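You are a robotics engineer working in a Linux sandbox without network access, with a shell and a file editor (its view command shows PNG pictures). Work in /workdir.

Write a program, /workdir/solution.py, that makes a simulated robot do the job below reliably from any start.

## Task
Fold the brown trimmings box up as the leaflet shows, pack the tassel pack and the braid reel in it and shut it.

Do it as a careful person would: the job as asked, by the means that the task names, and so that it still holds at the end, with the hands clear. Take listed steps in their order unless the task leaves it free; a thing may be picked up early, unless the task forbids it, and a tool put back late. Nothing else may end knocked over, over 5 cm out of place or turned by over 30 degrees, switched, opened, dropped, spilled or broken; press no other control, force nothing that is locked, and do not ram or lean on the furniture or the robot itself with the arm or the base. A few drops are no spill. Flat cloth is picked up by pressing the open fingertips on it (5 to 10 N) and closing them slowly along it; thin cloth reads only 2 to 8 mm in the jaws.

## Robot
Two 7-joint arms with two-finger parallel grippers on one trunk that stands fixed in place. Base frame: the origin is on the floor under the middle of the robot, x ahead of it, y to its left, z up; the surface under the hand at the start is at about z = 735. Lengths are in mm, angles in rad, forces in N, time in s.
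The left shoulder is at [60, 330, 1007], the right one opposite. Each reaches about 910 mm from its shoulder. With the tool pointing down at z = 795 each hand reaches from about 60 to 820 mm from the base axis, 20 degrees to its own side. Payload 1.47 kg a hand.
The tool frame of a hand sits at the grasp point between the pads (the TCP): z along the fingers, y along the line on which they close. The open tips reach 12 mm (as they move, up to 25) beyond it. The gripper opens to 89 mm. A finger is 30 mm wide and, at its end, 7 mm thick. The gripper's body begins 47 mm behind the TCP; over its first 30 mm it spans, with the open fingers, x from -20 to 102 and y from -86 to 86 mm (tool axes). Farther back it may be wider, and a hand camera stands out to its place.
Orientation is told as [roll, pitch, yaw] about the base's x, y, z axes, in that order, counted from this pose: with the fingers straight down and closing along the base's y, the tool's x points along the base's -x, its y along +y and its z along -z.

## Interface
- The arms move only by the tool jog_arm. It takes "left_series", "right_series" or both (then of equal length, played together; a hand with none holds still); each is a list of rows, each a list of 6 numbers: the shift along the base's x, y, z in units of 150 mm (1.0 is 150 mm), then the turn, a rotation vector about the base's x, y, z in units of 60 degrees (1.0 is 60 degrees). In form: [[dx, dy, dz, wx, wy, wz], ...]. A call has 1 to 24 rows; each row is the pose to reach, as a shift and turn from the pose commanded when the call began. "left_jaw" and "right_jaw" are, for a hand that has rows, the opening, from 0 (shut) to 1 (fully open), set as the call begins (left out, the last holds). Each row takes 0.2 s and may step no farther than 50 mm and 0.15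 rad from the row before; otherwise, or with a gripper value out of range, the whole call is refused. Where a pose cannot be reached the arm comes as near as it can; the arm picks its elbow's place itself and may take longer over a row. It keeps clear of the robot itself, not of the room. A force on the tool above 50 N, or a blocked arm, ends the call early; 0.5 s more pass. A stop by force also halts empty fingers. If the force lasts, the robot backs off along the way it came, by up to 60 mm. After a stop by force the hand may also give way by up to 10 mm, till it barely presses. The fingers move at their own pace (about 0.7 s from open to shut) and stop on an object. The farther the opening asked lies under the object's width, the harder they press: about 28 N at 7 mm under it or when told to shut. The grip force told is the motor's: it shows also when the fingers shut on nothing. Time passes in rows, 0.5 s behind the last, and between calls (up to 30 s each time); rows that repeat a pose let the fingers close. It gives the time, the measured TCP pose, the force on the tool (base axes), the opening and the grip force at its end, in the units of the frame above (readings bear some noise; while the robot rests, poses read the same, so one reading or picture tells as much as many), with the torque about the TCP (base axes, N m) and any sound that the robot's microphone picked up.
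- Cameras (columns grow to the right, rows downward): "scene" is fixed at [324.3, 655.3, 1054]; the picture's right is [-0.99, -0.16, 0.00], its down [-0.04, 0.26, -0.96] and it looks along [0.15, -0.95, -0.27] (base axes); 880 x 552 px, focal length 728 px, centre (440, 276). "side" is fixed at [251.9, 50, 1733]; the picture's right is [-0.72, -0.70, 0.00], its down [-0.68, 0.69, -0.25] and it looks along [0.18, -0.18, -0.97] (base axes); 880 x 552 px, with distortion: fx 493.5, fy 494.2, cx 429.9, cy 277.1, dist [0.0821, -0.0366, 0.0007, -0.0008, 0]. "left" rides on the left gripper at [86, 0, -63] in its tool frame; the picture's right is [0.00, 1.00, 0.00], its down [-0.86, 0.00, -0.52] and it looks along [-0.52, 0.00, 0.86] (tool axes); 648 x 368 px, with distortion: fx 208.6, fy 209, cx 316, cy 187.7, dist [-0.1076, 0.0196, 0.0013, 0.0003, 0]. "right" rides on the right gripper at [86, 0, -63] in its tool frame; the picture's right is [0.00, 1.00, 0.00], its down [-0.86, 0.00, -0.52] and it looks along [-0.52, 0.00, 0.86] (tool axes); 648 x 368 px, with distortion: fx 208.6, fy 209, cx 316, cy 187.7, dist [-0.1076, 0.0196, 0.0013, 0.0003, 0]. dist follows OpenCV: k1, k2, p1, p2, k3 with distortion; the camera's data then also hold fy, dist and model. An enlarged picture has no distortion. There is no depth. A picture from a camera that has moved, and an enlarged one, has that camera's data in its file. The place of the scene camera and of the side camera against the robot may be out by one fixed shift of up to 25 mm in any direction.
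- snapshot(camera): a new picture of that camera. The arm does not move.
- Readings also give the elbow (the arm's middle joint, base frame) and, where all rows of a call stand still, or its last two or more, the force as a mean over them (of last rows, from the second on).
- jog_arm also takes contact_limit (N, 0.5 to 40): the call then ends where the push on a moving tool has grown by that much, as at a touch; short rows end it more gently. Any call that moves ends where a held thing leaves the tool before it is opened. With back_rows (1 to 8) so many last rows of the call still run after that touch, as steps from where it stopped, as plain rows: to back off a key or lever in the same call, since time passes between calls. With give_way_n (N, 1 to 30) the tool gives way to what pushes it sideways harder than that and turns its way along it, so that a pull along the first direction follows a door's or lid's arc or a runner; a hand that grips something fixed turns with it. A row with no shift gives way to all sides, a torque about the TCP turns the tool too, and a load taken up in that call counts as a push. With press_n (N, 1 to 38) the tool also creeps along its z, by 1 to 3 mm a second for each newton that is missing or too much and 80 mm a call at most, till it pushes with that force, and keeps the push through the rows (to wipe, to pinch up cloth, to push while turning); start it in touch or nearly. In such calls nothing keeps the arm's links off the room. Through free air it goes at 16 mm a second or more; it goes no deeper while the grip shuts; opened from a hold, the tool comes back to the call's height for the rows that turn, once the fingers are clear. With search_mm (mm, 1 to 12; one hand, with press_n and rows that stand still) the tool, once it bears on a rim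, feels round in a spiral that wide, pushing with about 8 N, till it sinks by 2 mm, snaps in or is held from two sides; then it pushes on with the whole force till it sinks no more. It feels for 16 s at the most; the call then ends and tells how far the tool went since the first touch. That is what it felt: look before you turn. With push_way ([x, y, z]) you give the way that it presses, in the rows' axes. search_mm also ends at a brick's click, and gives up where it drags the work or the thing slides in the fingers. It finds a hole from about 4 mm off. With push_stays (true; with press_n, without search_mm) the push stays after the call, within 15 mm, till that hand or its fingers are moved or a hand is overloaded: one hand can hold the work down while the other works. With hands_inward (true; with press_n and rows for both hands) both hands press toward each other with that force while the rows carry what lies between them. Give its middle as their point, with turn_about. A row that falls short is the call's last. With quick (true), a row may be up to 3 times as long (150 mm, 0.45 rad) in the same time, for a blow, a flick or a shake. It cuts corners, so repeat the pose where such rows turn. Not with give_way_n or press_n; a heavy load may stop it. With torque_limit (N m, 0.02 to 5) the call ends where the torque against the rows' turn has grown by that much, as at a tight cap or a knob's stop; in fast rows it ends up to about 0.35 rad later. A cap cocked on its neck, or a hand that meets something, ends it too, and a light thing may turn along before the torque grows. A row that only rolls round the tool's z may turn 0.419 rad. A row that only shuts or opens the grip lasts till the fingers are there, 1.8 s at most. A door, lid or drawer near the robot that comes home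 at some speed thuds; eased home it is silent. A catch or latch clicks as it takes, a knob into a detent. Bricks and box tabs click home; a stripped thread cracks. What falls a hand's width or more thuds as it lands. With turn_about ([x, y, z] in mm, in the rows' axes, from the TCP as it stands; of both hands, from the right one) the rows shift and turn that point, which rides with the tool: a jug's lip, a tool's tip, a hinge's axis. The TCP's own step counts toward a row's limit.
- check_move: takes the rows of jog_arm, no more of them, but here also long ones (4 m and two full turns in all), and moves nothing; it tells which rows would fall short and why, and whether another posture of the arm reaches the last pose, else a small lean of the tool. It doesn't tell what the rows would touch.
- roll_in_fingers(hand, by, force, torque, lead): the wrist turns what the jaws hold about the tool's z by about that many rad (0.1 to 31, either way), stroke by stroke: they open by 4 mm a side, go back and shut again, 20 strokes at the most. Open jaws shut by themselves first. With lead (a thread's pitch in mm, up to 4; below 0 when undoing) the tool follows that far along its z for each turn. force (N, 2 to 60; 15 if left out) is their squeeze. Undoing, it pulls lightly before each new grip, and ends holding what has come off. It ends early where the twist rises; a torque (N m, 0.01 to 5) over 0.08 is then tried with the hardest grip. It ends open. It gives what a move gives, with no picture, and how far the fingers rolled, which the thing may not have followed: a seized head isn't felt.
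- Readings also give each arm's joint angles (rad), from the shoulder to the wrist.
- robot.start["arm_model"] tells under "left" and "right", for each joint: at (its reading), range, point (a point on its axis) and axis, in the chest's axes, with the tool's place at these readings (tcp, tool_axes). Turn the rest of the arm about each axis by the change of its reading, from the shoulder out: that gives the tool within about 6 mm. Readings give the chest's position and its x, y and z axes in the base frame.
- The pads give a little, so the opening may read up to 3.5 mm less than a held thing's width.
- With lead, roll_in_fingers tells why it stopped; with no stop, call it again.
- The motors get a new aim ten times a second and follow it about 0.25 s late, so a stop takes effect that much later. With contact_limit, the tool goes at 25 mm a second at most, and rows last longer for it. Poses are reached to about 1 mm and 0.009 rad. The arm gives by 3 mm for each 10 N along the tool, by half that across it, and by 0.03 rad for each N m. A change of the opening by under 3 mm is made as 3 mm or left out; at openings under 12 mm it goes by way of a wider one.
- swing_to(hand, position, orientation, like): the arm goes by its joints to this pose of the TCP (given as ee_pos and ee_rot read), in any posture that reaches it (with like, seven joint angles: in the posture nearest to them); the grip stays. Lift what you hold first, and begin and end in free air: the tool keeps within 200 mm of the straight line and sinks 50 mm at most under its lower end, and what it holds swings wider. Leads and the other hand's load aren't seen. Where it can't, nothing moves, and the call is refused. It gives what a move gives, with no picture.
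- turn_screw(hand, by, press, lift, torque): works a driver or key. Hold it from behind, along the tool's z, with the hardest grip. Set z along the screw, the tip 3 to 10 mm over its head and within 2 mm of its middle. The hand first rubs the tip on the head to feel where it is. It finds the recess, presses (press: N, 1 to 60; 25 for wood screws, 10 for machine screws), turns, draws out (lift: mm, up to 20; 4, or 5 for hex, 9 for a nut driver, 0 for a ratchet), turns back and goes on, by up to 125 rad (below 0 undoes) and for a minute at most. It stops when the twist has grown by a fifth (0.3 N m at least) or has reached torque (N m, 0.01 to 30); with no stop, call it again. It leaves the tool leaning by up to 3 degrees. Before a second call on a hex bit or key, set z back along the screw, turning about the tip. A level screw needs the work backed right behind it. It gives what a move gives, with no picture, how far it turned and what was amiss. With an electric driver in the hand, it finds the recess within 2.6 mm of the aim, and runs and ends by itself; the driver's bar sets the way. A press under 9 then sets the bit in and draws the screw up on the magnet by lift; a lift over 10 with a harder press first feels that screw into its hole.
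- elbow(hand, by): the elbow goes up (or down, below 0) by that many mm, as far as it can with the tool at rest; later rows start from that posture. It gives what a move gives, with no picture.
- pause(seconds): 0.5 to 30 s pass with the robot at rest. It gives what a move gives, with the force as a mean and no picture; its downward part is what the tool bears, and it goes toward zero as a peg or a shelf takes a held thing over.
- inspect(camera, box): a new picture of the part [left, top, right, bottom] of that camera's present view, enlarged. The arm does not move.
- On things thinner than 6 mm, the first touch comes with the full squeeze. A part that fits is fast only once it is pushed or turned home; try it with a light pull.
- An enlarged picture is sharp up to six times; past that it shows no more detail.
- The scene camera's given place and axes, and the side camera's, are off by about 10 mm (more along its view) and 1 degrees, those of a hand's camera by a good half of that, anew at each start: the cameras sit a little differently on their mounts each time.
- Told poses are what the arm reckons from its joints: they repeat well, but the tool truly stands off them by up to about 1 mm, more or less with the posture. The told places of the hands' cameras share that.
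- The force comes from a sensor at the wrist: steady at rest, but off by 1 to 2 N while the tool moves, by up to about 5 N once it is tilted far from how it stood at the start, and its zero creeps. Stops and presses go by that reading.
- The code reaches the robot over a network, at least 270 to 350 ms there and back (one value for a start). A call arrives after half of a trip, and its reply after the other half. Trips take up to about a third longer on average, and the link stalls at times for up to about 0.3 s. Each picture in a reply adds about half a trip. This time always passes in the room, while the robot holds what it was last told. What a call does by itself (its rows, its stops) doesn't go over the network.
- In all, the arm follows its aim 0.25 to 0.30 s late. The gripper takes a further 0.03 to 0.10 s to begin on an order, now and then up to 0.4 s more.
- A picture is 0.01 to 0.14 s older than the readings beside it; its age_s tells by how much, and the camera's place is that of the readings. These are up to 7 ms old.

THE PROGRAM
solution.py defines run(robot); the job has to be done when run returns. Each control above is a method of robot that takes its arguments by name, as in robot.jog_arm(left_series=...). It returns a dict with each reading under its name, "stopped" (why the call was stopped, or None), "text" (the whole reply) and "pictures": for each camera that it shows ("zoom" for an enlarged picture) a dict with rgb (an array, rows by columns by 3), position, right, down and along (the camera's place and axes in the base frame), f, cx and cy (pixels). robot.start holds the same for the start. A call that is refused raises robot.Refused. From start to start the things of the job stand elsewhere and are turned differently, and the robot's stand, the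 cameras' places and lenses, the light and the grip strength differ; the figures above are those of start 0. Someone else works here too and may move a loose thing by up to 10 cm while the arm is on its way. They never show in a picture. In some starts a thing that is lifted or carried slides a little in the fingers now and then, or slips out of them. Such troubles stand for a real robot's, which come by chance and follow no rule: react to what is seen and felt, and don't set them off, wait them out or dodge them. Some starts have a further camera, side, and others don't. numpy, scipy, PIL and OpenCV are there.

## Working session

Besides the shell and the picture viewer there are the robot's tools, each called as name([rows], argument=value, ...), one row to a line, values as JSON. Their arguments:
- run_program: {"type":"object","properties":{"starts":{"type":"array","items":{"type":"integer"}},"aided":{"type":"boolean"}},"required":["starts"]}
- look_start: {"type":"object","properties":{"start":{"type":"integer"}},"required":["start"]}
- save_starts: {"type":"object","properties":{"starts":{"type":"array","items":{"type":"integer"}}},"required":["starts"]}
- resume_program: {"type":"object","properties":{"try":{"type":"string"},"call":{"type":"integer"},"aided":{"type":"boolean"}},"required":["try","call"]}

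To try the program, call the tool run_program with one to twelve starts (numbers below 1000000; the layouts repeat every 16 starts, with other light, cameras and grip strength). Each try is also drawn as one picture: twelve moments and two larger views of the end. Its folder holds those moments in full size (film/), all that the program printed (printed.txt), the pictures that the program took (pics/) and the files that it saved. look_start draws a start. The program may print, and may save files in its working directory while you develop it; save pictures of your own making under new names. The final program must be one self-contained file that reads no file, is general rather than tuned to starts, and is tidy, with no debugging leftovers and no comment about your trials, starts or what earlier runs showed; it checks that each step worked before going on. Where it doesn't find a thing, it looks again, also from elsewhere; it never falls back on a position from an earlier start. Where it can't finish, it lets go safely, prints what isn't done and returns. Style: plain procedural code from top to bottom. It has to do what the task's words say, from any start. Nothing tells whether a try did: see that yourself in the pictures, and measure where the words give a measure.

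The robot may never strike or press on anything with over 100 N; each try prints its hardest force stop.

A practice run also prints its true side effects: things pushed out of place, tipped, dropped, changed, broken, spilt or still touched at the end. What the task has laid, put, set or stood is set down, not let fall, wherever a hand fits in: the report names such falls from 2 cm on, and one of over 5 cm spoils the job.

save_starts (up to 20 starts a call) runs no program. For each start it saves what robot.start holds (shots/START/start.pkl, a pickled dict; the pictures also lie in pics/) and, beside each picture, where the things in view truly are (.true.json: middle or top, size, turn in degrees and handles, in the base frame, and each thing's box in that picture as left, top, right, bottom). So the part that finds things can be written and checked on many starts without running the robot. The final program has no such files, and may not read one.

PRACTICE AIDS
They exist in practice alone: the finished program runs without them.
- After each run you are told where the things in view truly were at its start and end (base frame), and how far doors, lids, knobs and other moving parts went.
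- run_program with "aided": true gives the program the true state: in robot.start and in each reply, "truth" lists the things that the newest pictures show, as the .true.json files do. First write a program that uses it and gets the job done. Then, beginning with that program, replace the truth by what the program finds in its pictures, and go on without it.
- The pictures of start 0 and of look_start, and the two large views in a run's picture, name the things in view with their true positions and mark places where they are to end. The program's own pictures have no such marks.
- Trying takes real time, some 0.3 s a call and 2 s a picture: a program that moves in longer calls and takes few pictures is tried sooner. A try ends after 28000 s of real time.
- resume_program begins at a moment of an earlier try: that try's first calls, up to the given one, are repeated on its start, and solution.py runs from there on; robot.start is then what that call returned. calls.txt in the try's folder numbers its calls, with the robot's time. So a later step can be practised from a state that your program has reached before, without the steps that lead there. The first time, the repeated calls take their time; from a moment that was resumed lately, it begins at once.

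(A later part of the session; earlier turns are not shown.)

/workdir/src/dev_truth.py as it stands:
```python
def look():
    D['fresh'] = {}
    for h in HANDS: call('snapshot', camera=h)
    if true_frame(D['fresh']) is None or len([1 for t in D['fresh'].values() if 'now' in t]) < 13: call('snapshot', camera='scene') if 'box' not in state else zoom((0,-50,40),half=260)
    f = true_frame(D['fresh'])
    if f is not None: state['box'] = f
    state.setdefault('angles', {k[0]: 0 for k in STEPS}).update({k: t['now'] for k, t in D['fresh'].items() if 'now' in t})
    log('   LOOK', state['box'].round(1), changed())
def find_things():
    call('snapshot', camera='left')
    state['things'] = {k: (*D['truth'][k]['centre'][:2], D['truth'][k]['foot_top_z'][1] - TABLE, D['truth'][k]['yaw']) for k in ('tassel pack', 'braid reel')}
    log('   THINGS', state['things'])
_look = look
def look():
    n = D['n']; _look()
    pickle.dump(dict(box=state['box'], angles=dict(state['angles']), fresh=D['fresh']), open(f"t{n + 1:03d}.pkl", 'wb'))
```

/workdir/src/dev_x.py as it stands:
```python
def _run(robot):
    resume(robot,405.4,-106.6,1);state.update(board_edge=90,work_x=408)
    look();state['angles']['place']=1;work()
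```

```bash
cd /workdir && ls && cat build.sh sum.sh && cat src/a_head.py && cat src/b_motion.py
```

```text
build.sh
e1.py
geo.pkl
geo.py
h1.py
k1.py
last.sh
lib.py
log.txt
mk.sh
mont.py
pics
prim.py
rect.py
runs
shots
solution.py
src
start0
sum.sh
tail.py
top.py
tr.py
v
# sh build.sh [dev parts...]
cd /workdir/src; cat a_head.py b_motion.py $(ls c_*.py 2>/dev/null) d_steps.py "$@" > ../solution.py; cd ..; python3 -c "import solution"
# summary of the newest batch
cd /workdir; n=${1:-$(ls runs | tail -1 | cut -d_ -f1)}
for d in runs/${n}_*; do echo == $d; grep -E "PROBE|NOW|LOOK.*=|REFUSED|real sec|Error|heard|passed its|blocked|out of reach|SAY" $d/log.txt | sed 's/  */ /g; s/ wall=/=/g;s/far /f./g;s/near /n./g;s/back ear/be/g;s/front ear/fe/g' | cut -c1-${2:-220}; done
"""Fold the trimmings box, pack the tassel pack and the braid reel in it, and shut it.

Lengths are in mm and angles in degrees. Places on the box are given in its own frame:
the origin lies on the table under the middle of its floor, u points away from the robot,
v toward the front wall (the robot's left) and z up.
"""
import cv2
import numpy as np
from scipy.optimize import least_squares
from scipy.spatial.transform import Rotation

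HANDS = ("left", "right")
TABLE = 735.0
UP = np.array([0.0, 0.0, 1.0])
POINTING_DOWN = np.diag([-1.0, 1.0, -1.0])

state = {}


# ---------------------------------------------------------------- geometry

def vec(*values):
    return np.array(values, float)


def cos_sin(angle):
    return np.cos(np.radians(angle)), np.sin(np.radians(angle))


def turned(axis, angle):
    return Rotation.from_rotvec(np.radians(angle) * vec(*axis)).as_matrix()


def wrist(yaw, to_v=0, to_u=0):
    """The turn of a hand: its yaw, then how far its wrist leans toward +v and toward +u."""
    return turned((0, 1, 0), to_u) @ turned((1, 0, 0), -to_v) @ turned(UP, yaw)


def to_base(points, frame=None):
    """Points of a frame (x, y, yaw) that lies on the table, by default the box's."""
    x, y, yaw = state["box"] if frame is None else frame
    return np.asarray(points, float) @ turned(UP, yaw).T + (x, y, TABLE)


def to_box(points):
    x, y, yaw = state["box"]
    return (np.asarray(points, float) - (x, y, TABLE)) @ turned(UP, yaw)


def tip_length(opening):
    """How far the fingertips reach beyond the TCP."""
    return np.sqrt(55 ** 2 - (opening / 2 - 9) ** 2) - 29.9


def aim(point, turn, flank=0, opening=0, frame=None):
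    """The TCP pose that puts the fingertips, or a flank of theirs along the tool's x, at a point."""
    frame = state["box"] if frame is None else frame
    axes = turned(UP, frame[2]) @ turn @ POINTING_DOWN
    return to_base(point, frame) - axes @ (flank, 0, tip_length(opening)), axes


# ---------------------------------------------------------------- moving the arms

def call(control, **arguments):
    reply = getattr(state["robot"], control)(**arguments)
    if "left_ee_pos" in reply:
        state["reading"] = reply
    return reply


def measured(hand):
    reading = state["reading"]
    axes = Rotation.from_euler("xyz", reading[hand + "_ee_rot"]).as_matrix() @ POINTING_DOWN
    return vec(*reading[hand + "_ee_pos"]), axes


def opening_of(hand):
    return state["reading"][hand + "_gripper_width"]


def force_on(hand):
    return vec(*state["reading"][hand + "_wrist_force"])


def fingertip(hand):
    position, axes = measured(hand)
    return position + axes[:, 2] * tip_length(opening_of(hand))


def forward(hand, joints):
    """The TCP pose at these joint angles, with a point on each joint's axis and that axis."""
    model = state["arms"][hand]
    turn, shift, points, axes = np.eye(3), state["chest"], [], []
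    for axis, point, change in zip(model["axis"], model["point"], np.subtract(joints, model["at"])):
        points.append(turn @ point + shift)
        axes.append(turn @ axis)
        step = turned(axis, np.degrees(change))
        shift = shift + turn @ (point - step @ point)
        turn = turn @ step
    return turn @ model["tcp"] + shift, turn @ np.transpose(model["tool_axes"]), np.array(points), np.array(axes)


def posture(hand, pose):
    """Joint angles for a pose, elbow up and well inside the joints' ranges; None if there are none."""
    model = state["arms"][hand]
    low, high = np.transpose(model["range"])
    way = pose[0] - model["point"][0]
    bearing = np.arctan2(way[1], way[0])
    roll = (np.arctan2(-pose[1][1, 0], -pose[1][0, 0]) - bearing) % (2 * np.pi) - np.pi
    mirror = 1 if hand == "left" else -1
    rolls = [roll] if abs(roll) < 1.9 else [roll, roll - np.sign(roll) * 2 * np.pi]
    free = [0, 1, 3, 4, 5, 6]
    best, best_margin = None, 0.0
    for swivel in (0.0, 0.3, -0.3, 0.6, -0.6):
        for roll in rolls:
            joints = vec(-mirror * bearing, 0, swivel, 1.6, 0, 1.2, mirror * roll)
            for _ in range(30):
                position, axes, points, hinges = forward(hand, joints)
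                miss = np.r_[(pose[0] - position) / 300, Rotation.from_matrix(pose[1] @ axes.T).as_rotvec()]
                if np.linalg.norm(miss) < 1e-3:
                    margin = np.minimum(joints - low, high - joints).min() - 0.2 * abs(swivel)
                    if margin > best_margin:
                        best, best_margin = joints, margin
                    break
                slope = np.r_[np.cross(hinges, position - points).T / 300, hinges.T][:, free]
                step = np.linalg.solve(slope.T @ slope + 1e-3 * np.eye(6), slope.T @ miss)
                joints[free] += step * min(1, 0.4 / abs(step).max())
        if best_margin > 0.4:
            break
    return best


def give(hand, force):
    """How far the tool yields to a force, from the springiness of the joints and of the hand."""
    position, axes, points, hinges = forward(hand, state["reading"][hand + "_joint angles"])
    levers = np.cross(hinges, position + 20 * axes[:, 2] - points).T
    stiffness = vec(1.5, 1.5, 1, 1, 1, 0.8, 0.8) * 1e6
    return (levers / stiffness) @ levers.T @ force + 0.15 * (force + axes[:, 2] * (force @ axes[:, 2]))


def rows_along(paths, step):
    """Cut the hands' paths into rows that are short enough and keep in step with each other."""
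    rows = {hand: [state["told"][hand]] for hand in paths}
    for index in range(max(len(path) for path in paths.values())):
        legs = {}
        for hand, path in paths.items():
            (start, start_axes), (end, end_axes) = rows[hand][-1], path[min(index, len(path) - 1)]
            legs[hand] = start, start_axes, end - start, Rotation.from_matrix(end_axes @ start_axes.T).as_rotvec()
        count = int(max(max(np.linalg.norm(leg[2]) / step, np.linalg.norm(leg[3]) / 0.14) for leg in legs.values())) + 1
        for hand, (start, start_axes, shift, turn) in legs.items():
            for part in np.arange(1, count + 1) / count:
                rows[hand].append((start + part * shift, Rotation.from_rotvec(part * turn).as_matrix() @ start_axes))
    return {hand: poses[1:] for hand, poses in rows.items()}


def move(paths, step=40, wait=0, opening=None, **options):
    """Take hands through lists of poses. Only a touch that was asked for may end this early."""
    rows = {hand: poses + poses[-1:] * wait for hand, poses in rows_along(paths, step).items()}
    for first in range(0, max(len(poses) for poses in rows.values()), 24):
        arguments = dict(options)
        for hand, poses in rows.items():
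            start, start_axes = state["told"][hand]
            arguments[hand + "_series"] = [
                np.r_[(position - start) / 150, Rotation.from_matrix(axes @ start_axes.T).as_rotvec() * 3 / np.pi].tolist()
                for position, axes in poses[first:first + 24]]
            if opening is not None and first == 0:
                arguments[hand + "_jaw"] = min(opening / 89, 1.0)
        reply = call("jog_arm", **arguments)
        short = "out of reach" in reply["text"]
        for hand, poses in rows.items():
            state["told"][hand] = poses[first:first + 24][-1]
            if reply["stopped"] or short:
                state["told"][hand] = measured(hand)
            elif "press_n" in options:
                yielded = give(hand, force_on(hand))
                state["told"][hand] = measured(hand)[0] - yielded, state["told"][hand][1]
        if short:
            raise RuntimeError("a pose was out of reach")
        if reply["stopped"] and "contact_limit" not in options:
            raise RuntimeError(f"a move was stopped: {reply['stopped']}")
        if reply["stopped"]:
            break
    return reply


def go(hand, *poses, **options):
    return move({hand: list(poses) or [state["told"][hand]]}, **options)


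def take_bearings(hand):
    """In free air the hand is where it was told to be: drop what error the bookkeeping has gathered."""
    (position, axes), (told, told_axes) = measured(hand), state["told"][hand]
    state["told"][hand] = (position if np.linalg.norm(position - told) > 1.2 else told,
                           axes if Rotation.from_matrix(axes @ told_axes.T).magnitude() > 0.008 else told_axes)


def insist(hand, pose):
    """Make up for what the arm yields under a load."""
    for _ in range(3):
        miss = pose[0] - measured(hand)[0]
        if np.linalg.norm(miss) < 1.2 or np.linalg.norm(force_on(hand)) > 25:
            return
        go(hand, (state["told"][hand][0] + miss, pose[1]))


def press(hand, force, way, wait=4, **options):
    way = turned(UP, state["box"][2]) @ way
    return go(hand, wait=wait, press_n=force, push_way=(way / np.linalg.norm(way)).tolist(), **options)


def bear_down(hand, force, brace=(0, 0), wait=5):
    """Press down and keep it up. Creeping the way that the arm yields leaves no side force but `brace`."""
    push = turned(UP, state["box"][2]) @ (*brace, -force)
    way = give(hand, push)
    way /= np.linalg.norm(way)
    return go(hand, wait=wait, press_n=float(push @ way), push_way=way.tolist(), push_stays=True)


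def rise(hands, height=100):
    """Take the load off the hands, then lift their fingertips straight up to a height over the table."""
    paths = {}
    for hand in hands:
        position, axes = measured(hand)[0], state["told"][hand][1]
        lift = max(TABLE + height - fingertip(hand)[2], 2)
        paths[hand] = [(position + UP * part, axes) for part in (0, 2, lift)]
    move(paths)
    for hand in hands:
        take_bearings(hand)


def swing(hand, pose):
    """Go to a pose in free air, by the joints if the wrist has far to turn or the posture has drifted."""
    joints = posture(hand, pose)
    if joints is None:
        raise RuntimeError("a pose was out of reach")
    if abs(joints - state["reading"][hand + "_joint angles"]).max() > 0.3:
        orientation = Rotation.from_matrix(pose[1] @ POINTING_DOWN).as_euler("xyz")
        reply = call("swing_to", hand=hand, position=pose[0].tolist(), orientation=orientation.tolist(),
                     like=joints.tolist())
        state["told"][hand] = measured(hand) if reply["stopped"] else pose
        if reply["stopped"]:
            raise RuntimeError(f"a move was stopped: {reply['stopped']}")
    elif not (np.allclose(pose[0], state["told"][hand][0]) and np.allclose(pose[1], state["told"][hand][1])):
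        go(hand, pose)


def travel(poses, opening=None):
    """Bring the hands through free air to poses that lie well apart; large turns are made once they are there."""
    paths = {}
    for hand, (position, axes) in poses.items():
        present = state["told"][hand][1]
        near = Rotation.from_matrix(axes @ present.T).magnitude() < 0.7
        paths[hand] = [(position, axes if near else present)]
    move(paths, step=48, opening=opening)
    for hand, pose in poses.items():
        swing(hand, pose)
        take_bearings(hand)
```

```bash
cd /workdir && cat src/d_steps.py
```

```text
# ---------------------------------------------------------------- folding

LEFT_LEANING = wrist(180, to_v=30)
RIGHT_LEANING = wrist(180, to_v=-30)
RIGHT_FAR = wrist(0, to_v=-30)      # keeps the hand's camera away from the leaflet
LEFT_ACROSS = wrist(270, to_u=-8)
RIGHT_ACROSS = wrist(90)
NEAREST = 215                       # how close a wrist can come to its shoulder


def stand_by(left_turn, right_turn, middle=0, apart=110, height=160):
    """Hold the shut hands over a part of the box, one on either side of it, and look."""
    travel({"left": aim((0, middle + apart, height), left_turn),
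            "right": aim((0, middle - apart, height), right_turn)}, opening=0)
    look()


def hold_down(hand, spot, turn, force=30, brace=(0, 0), height=3):
    """Pin the card with one hand so that the other can push on it."""
    go(hand, aim((*spot, height + 60), turn), aim((*spot, height + 4), turn))
    bear_down(hand, force, brace)


def panel_frame(hinge, out, turn, flank):
    """A function that puts a flank of the fingers so far out from a crease and so high over the table."""
    return lambda distance, height: aim((*(vec(*hinge) + distance * vec(*out)), height), turn, flank)


def lift_edge(hand, at, out, length, force, start, end):
    """Press the fingers' flank on the cut edge of a lying panel and carry the edge up round its crease."""
    out = turned(UP, state["box"][2]) @ (*out, 0)
    edge = length * cos_sin(start)[0]
    take_bearings(hand)
    go(hand, at(edge + 5, 5))
    zero = force_on(hand)
    press(hand, max(3 + zero[2], 1), -UP)
    position, axes = state["told"][hand]
    go(hand, (position - 9 * out, axes), step=3)
    for _ in range(4):
        surplus = force_on(hand) - zero - force * out - 3 * UP
        if abs(surplus @ out) < 1.5 and abs(surplus[2]) < 3:
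            break
        go(hand, (state["told"][hand][0] + give(hand, surplus), axes), step=3)
    off = (measured(hand)[0] - at(edge, 0)[0]) @ out
    if abs(off) > 9:
        raise RuntimeError("the edge of a panel was not where it was seen")
    state["box"] = state["box"] + off * out
    preload = (measured(hand)[0] - state["told"][hand][0]) @ out
    angles = start + (end - start) * np.linspace(0, 1, 24) ** 1.3
    arc = length * np.transpose(cos_sin(angles)) - preload * np.transpose(cos_sin((angles - start) / 2))
    go(hand, *[(state["told"][hand][0] + shift, axes) for shift in (arc[1:] - arc[0]) @ vec(out, UP)])


def fold_panel(name, hand, turn, flank, hinge, out, length, bend):
    """Raise a panel and bend it so far past its place that it springs back to it."""
    at = panel_frame(hinge, out, turn, flank)
    angle = max(state["angles"][name], 0)
    if angle < 22:
        go(hand, at(length + 5, 40))
        lift_edge(hand, at, out, length, 11, angle, 57)
    go(hand, at(length + 5, 0.76 * length), at(length + 5, 0.2 * length))
    take_bearings(hand)

    def behind(angle):
        c, s = cos_sin(angle)
        if angle <= 90:
            return at(length * c + 1.4, length * s - 13)
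        return at((length - 13) * c + 1.4 * s, (length - 13) * s + 1.4 * (1 - c) + 5 * abs(turn[2, 1]))

    go(hand, *[behind(angle) for angle in np.linspace(27, bend, 17)])
    insist(hand, behind(bend))
    call("pause", seconds=8)
    go(hand, *[behind(angle) for angle in np.linspace(bend, 0.45 * bend, 6)])
    rise(HANDS)


def fold_crosswise(name, sign, crease, length, middle, bend):
    """Fold a side or a wing: the far one with the right hand, the near one with the left."""
    hand, holder = ("right", "left") if sign > 0 else ("left", "right")
    turns = {"left": LEFT_LEANING, "right": RIGHT_FAR if sign > 0 else RIGHT_LEANING}
    places = {"left": middle + 11, "right": middle - 11}
    move({hand: [aim((sign * (crease + length + 20), places[hand], 100), turns[hand])],
          holder: [aim((-10 * sign, places[holder], 100), turns[holder])]})
    hold_down(holder, (-10 * sign, places[holder]), turns[holder], force=27, brace=(4 * sign, 0))
    fold_panel(name, hand, turns[hand], 15, (sign * crease, places[hand]), (sign, 0), length, bend)


def fold_side(name, more):
    fold_crosswise(name, 1 if "far" in name else -1, 91.5, 55.3, 0, 148 + more)


def fold_wing(name, more):
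    fold_crosswise(name, 1 if "far" in name else -1, 87, 47.8, -216, 155 + more)


def fold_flap(name, more):
    move({"right": [aim((0, -343, 100), RIGHT_ACROSS)], "left": [aim((0, -175, 100), LEFT_LEANING)]})
    hold_down("left", (0, -175), LEFT_LEANING, force=27)
    fold_panel(name, "right", RIGHT_ACROSS, -15, (0, -274.8), (0, -1), 48.2, 95 + more)


def fold_ear(name, more):
    """Sweep an ear round its upright crease. It is pushed low down, or its corner would dig into the card below."""
    side, end = (1 if "far" in name else -1), (1 if "front" in name else -1)
    hand, holder, holding = ("left", "right", RIGHT_LEANING) if end > 0 else ("right", "left", LEFT_LEANING)

    def behind(angle, height=8):
        c, s = cos_sin(angle)
        along, normal = vec(-side * s, end * c, 0), vec(side * c, end * s, 0)
        reach = np.interp(angle, (30, 90), (50, 42))
        point = vec(side * 91.5, end * 73.2, height) + reach * along + (1.4 + 15 * abs(c) + 5 * abs(s)) * normal
        if end > 0:
            return aim(point, wrist(180, to_v=20))
        cramped = max(NEAREST - np.linalg.norm((to_base(point) - state["arms"][hand]["point"][0])[:2]), 0)
        return aim(point, wrist(180, to_v=np.interp(angle, (30, 80), (0, -15)), to_u=0.21 * cramped))

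    start, bend = min(state["angles"][name], 60) - 15, 135 + more
    move({hand: [behind(start, 100)], holder: [aim((0, -45 * end, 100), holding)]})
    hold_down(holder, (0, -45 * end), holding)
    go(hand, behind(start), step=25)
    go(hand, *[behind(angle) for angle in np.linspace(start, 60, 12)])
    go(hand, *[behind(angle) for angle in np.linspace(60, bend, 9)])
    call("pause", seconds=5)
    go(hand, *[behind(angle) for angle in np.linspace(bend, 55, 6)])
    if end > 0:
        # The ears have bent the side outward; it has to stand upright for the front wall to pass over them.
        go(hand, *[aim((side * u, v, z), wrist(180, to_v=20)) for u, v, z in ((120, 110, 30), (120, 45, 35))])
        go(hand, *[aim((side * u, 45, 35), wrist(180, to_v=20)) for u in (105, 105, 105, 118)], step=8)
    rise(HANDS)


def fold_front(name, more):
    """Raise the front wall, roll its inner half over the ears and press its tabs into the slots."""
    u = -15
    at = panel_frame((u, 76.7), (0, 1), LEFT_ACROSS, -15)
    move({"left": [at(122, 120)], "right": [aim((u, -35, 100), RIGHT_LEANING)]})
    hold_down("right", (u, -35), RIGHT_LEANING)
    if state["angles"]["front wall"] < 8:
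        go("left", at(122, 40))
        lift_edge("left", at, (0, 1), 115.1, 10.5, 0, 45)
    go("left", at(122, 75), at(122, 10))
    take_bearings("left")
    pinned = measured("right")[0]

    def inside(v, z, lean=0):
        return aim((u, v, z), wrist(270, to_v=lean, to_u=-8))

    if state["angles"]["inner wall"] < 25:
        go("left", *[at(115 * c + 1.4, 115 * s - 18) for c, s in zip(*cos_sin(np.linspace(15, 90, 12)))])
        go("left", inside(72, 94, 4), inside(52, 77, 10), inside(31, 60, 10), step=10)
    else:
        go("left", inside(120, 20), inside(95, 35), inside(140, 35), inside(140, 115), inside(55, 115, 10))
        go("left", inside(50, 62, 10), inside(35, 54, 10), step=8)
    go("left", inside(18, 42, 10), inside(28, 26, 4), step=4)
    go("left", inside(42, 20), inside(55, 17), step=3)
    state["box"] = state["box"] + (measured("right")[0] - pinned) * (1, 1, 0)
    insist("left", inside(53, 17))

    # The right hand takes over holding the inner wall in, so that the left can press on top of it.
    position, axes = state["told"]["left"]
    go("left", (position - 10 * UP, axes), step=4)
    bear_down("left", 22)
    rise(["right"], 12)
    go("right", aim((58, -35, 12), RIGHT_LEANING), aim((58, 50, 8), RIGHT_LEANING))
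    go("right", aim((58, 64, 7), RIGHT_LEANING), step=4)
    bear_down("right", 20, brace=(0, 4))
    rise(["left"], 12)
    go("left", inside(48, 14), inside(48, 72), inside(73, 72), inside(73, 66))
    for force in (24, 36):
        if "click" in bear_down("left", force, wait=8)["text"]:
            pass
    rise(["left"])
    rise(["right"], 8)
    go("right", aim((55, 40, 10), RIGHT_LEANING), aim((50, 30, 100), RIGHT_LEANING))


def behind_lid(angle, lap, u=0):
    """The right hand's flank behind the end of the lid, which stands at an angle about the back crease."""
    c, s = cos_sin(angle)
    return aim((u, -78 - 199 * c, 199 * s - lap), RIGHT_ACROSS, -15)


def on_lid(slope, distance, turn, u=0):
    """The right hand's flank on the lid, which rises at a slope from the top of the upright back wall."""
    c, s = cos_sin(slope)
    return aim((u, -76.6 + distance * c - 1.4 * s, 56.4 + distance * s + 1.4 * c), turn, -15)


def fold_back(name, more):
    """Raise the back wall, by the lid, until it meets the ears."""
    at = panel_frame((0, -76.6), (0, -1), RIGHT_ACROSS, -15)
    holding = wrist(270, to_v=12)
    move({"left": [aim((0, 25, 110), holding)], "right": [at(240, 160)]})
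    hold_down("left", (0, 25), holding)
    if state["angles"][name] < 9:
        go("right", at(240, 5), at(205, 5))
        lift_edge("right", at, (0, -1), 199.6, 7, 0, 55)
        go("right", *[behind_lid(angle, 6) for angle in np.linspace(50, 30, 4)])
    go("right", at(228, 60), at(228, 22))
    take_bearings("right")
    go("right", *[behind_lid(angle, 18) for angle in np.linspace(12, 90, 12)],
       on_lid(80, 127, RIGHT_ACROSS), on_lid(72, 131, RIGHT_ACROSS))
    go("right", on_lid(80, 127, RIGHT_ACROSS), *[behind_lid(angle, 18) for angle in np.linspace(90, 40, 8)], at(195, 110))
    rise(HANDS, 150)


def shift_box(goal):
    """Take the box by its upright far side and slide it to a place (x, y, yaw)."""
    start = state["box"]
    grip = (91.5, 0, 22)
    travel({"left": aim((-40, 170, 160), LEFT_LEANING, frame=(goal[0], max(goal[1], start[1]), 0)),
            "right": aim((91.5, -40, 130), RIGHT_ACROSS)})
    go("right", aim((91.5, 0, 80), RIGHT_ACROSS), opening=50, wait=2)
    go("right", aim(grip, RIGHT_ACROSS), step=20)
    go("right", opening=0)
    if opening_of("right") < 8:
        go("right", *[aim(grip, RIGHT_ACROSS, frame=start + part * (goal - start)) for part in np.linspace(0, 1, 6)], step=15)
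        state["box"] = goal
    go("right", opening=40)
    rise(["right"], 130)


# ---------------------------------------------------------------- packing and shutting

def pack(name):
    """Pick a thing up with the left hand and set it down on the floor of the box."""
    width, height, place, yaw = {"tassel pack": (45, 16, (0, -33), 180), "braid reel": (56, 17, (0, 27), 270)}[name]
    x, y, top, heading = state["things"][name]
    heading = (heading + 90) % 180 - 90 if name == "tassel pack" else 0
    travel({"left": aim((0, 0, 130), wrist(yaw), frame=(x, y, heading))}, opening=89)
    find_things()
    x, y, top, seen = state["things"][name]
    if name == "tassel pack":
        heading += (seen - heading + 90) % 180 - 90

    def over(lift):
        return aim((0, 0, top - height + 3 + lift), wrist(yaw), opening=width, frame=(x, y, heading))

    go("left", over(40), opening=width + 28)
    find_things()
    go("left", over(0), contact_limit=6)
    go("left", opening=width - 8)
    go("left", over(85), step=20)
    go("left", aim((*place, 95), wrist(yaw), opening=width), step=30)
    go("left", aim((*place, 22), wrist(yaw), opening=width), step=20)
    go("left", aim((*place, 3), wrist(yaw), opening=width), step=3, contact_limit=4)
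    go("left", opening=width + 10)
    rise(["left"], 130)


def shut_lid(name, more):
    """Swing the lid over, wings inside, then curl its flap in behind the front wall and press the lid down."""
    holding, tucking = wrist(270, to_u=-40), wrist(270, to_v=10)

    def on_flap(slope, curl, sag):
        (c, s), (a, b) = cos_sin(slope), cos_sin(slope - curl)
        return aim((0, -76.6 - sag + 143.2 * c + 28 * a - 1.4 * b, 56.4 + 143.2 * s + 28 * b + 1.4 * a), tucking, -15)

    move({"left": [aim((-80, 80, 125), holding)], "right": [aim((-20, -290, 160), RIGHT_ACROSS)]})
    hold_down("left", (-80, 80), holding, force=20, height=62)
    go("right", aim((-20, -290, 100), RIGHT_ACROSS),
       *[behind_lid(angle, np.interp(angle, (60, 90), (18, 42)), -20) for angle in np.linspace(38, 90, 8)],
       *[on_lid(slope, np.interp(slope, (33, 90), (104, 100)), wrist(90, to_v=np.interp(slope, (60, 90), (-20, 0))), -20)
         for slope in np.linspace(80, 33, 8)])
    rise(["left"], 70)
    go("left", aim((-90, 150, 90), holding), aim((0, 150, 150), tucking), on_flap(35, 45, 0))
    go("left", on_flap(31, 66, 0), step=5)
    go("right", on_lid(45, 103, wrist(90, to_v=-20), -20),
       *[aim(point, RIGHT_ACROSS) for point in ((0, -105, 120), (0, -105, 10), (0, -94.5, 10))])
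    go("left", *[on_flap(*stage) for stage in ((28, 82, 5), (25, 92, 6), (22, 98, 5), (17, 98, 4), (13.5, 97, 3))], step=5)
    go("left", *[aim(point, tucking) for point in ((0, 95, 60), (0, 95, 115), (0, 40, 115))], step=20)
    go("left", aim((0, 40, 57), tucking), step=10)
    call("pause", seconds=8)
    go("right", aim((0, -112, 10), RIGHT_ACROSS))
    rise(HANDS, 150)


# ---------------------------------------------------------------- the job

def make_room(front):
    """Square the box up where both hands reach all of it, with `front` mm left free toward the board."""
    x, y, yaw = state["box"]
    goal_x = state["work_x"]
    goal_y = min(max(y, 395 - np.sqrt(660 ** 2 - (goal_x - 70) ** 2)), state["board_edge"] - front)
    if abs(x - goal_x) > 10 or abs(y - goal_y) > 15 or abs(yaw) > 3:
        shift_box(vec(goal_x, goal_y, 0))


def survey():
    spots = {"left": (450, 130, 270), "right": (450, -260, 270)}
    travel({hand: aim(spots[hand], wrist(180), frame=(0, 0, 0)) for hand in HANDS})
    look()
    find_things()
    (ax, ay, *_), (bx, by, *_) = state["things"].values()
    along = vec(ax - bx, ay - by) / np.hypot(ax - bx, ay - by)
    state["board_edge"] = (ay + by) / 2 - 100 * abs(along[1]) - 70 * abs(along[0])
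    state["work_x"] = state["box"][0] + np.interp(state["box"][0], (340, 530), (55, -15))
    stand_by(LEFT_ACROSS, RIGHT_ACROSS, -40, 130, 200)


def let_go():
    """Lift the hands clear, the one that pins the box last."""
    for hand in sorted(HANDS, key=lambda hand: force_on(hand)[2]):
        rise([hand], 130)


TRAY_VIEW = (LEFT_LEANING, RIGHT_LEANING)
OPEN_VIEW = (wrist(270), RIGHT_ACROSS, -100, 190, 170)

# The leaflet's steps: name, what does it, how the hands wait for it, the least and the usual angle after it.
STEPS = [
    ("far side", fold_side, (LEFT_LEANING, RIGHT_FAR), 78, 88),
    ("place", lambda *_: make_room(242), (LEFT_LEANING, RIGHT_FAR), 1, 1),
    ("near side", fold_side, TRAY_VIEW, 78, 88),
    ("far back ear", fold_ear, TRAY_VIEW, 62, 80),
    ("near back ear", fold_ear, TRAY_VIEW, 62, 80),
    ("far front ear", fold_ear, TRAY_VIEW, 62, 80),
    ("near front ear", fold_ear, TRAY_VIEW, 62, 80),
    ("front wall", fold_front, (LEFT_ACROSS, RIGHT_LEANING), 80, 90),
    ("place2", lambda *_: make_room(95), TRAY_VIEW, 1, 1),
    ("near wing", fold_wing, (*TRAY_VIEW, -180), 86, 93),
    ("far wing", fold_wing, (LEFT_LEANING, RIGHT_FAR, -180), 86, 93),
    ("flap", fold_flap, (LEFT_LEANING, RIGHT_ACROSS, -180), 35, 57),
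    ("back wall", fold_back, OPEN_VIEW, 22, 37),
    ("pack", lambda *_: pack("tassel pack"), OPEN_VIEW, 1, 1),
    ("reel", lambda *_: pack("braid reel"), OPEN_VIEW, 1, 1),
    ("lid", shut_lid, OPEN_VIEW, 85, 92),
    ("end", None, TRAY_VIEW, 1, 1),
]


def next_step():
    return next(step for step in STEPS if state["angles"].get(step[0], 0) < step[3] and not ("side" in step[0] and state["angles"]["far back ear"] > 40))


def run(robot):
    state.update(robot=robot, reading=robot.start, arms=robot.start["arm_model"], chest=vec(*robot.start["chest position"]))
    state["told"] = {hand: measured(hand) for hand in HANDS}
    survey()
    work()


def work():
    tries = {}
    while True:
        name, action, view, least, usual = step = next_step()
        stand_by(*view)
        if next_step() is not step:
            continue
        tries[name] = tries.get(name, 0) + 1
        if action is None or tries[name] > 2:
            return
        try:
            action(name, 0)
            state["angles"][name] = usual
        except RuntimeError as trouble:
            print(f"{name}: {trouble}")
            let_go()
```

```bash
cd /workdir && cat dev_log.py dev_truth.py dev_resume.py dev_x.py
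```

```text
cat: dev_truth.py: No such file or directory
cat: dev_resume.py: No such file or directory
cat: dev_x.py: No such file or directory
```

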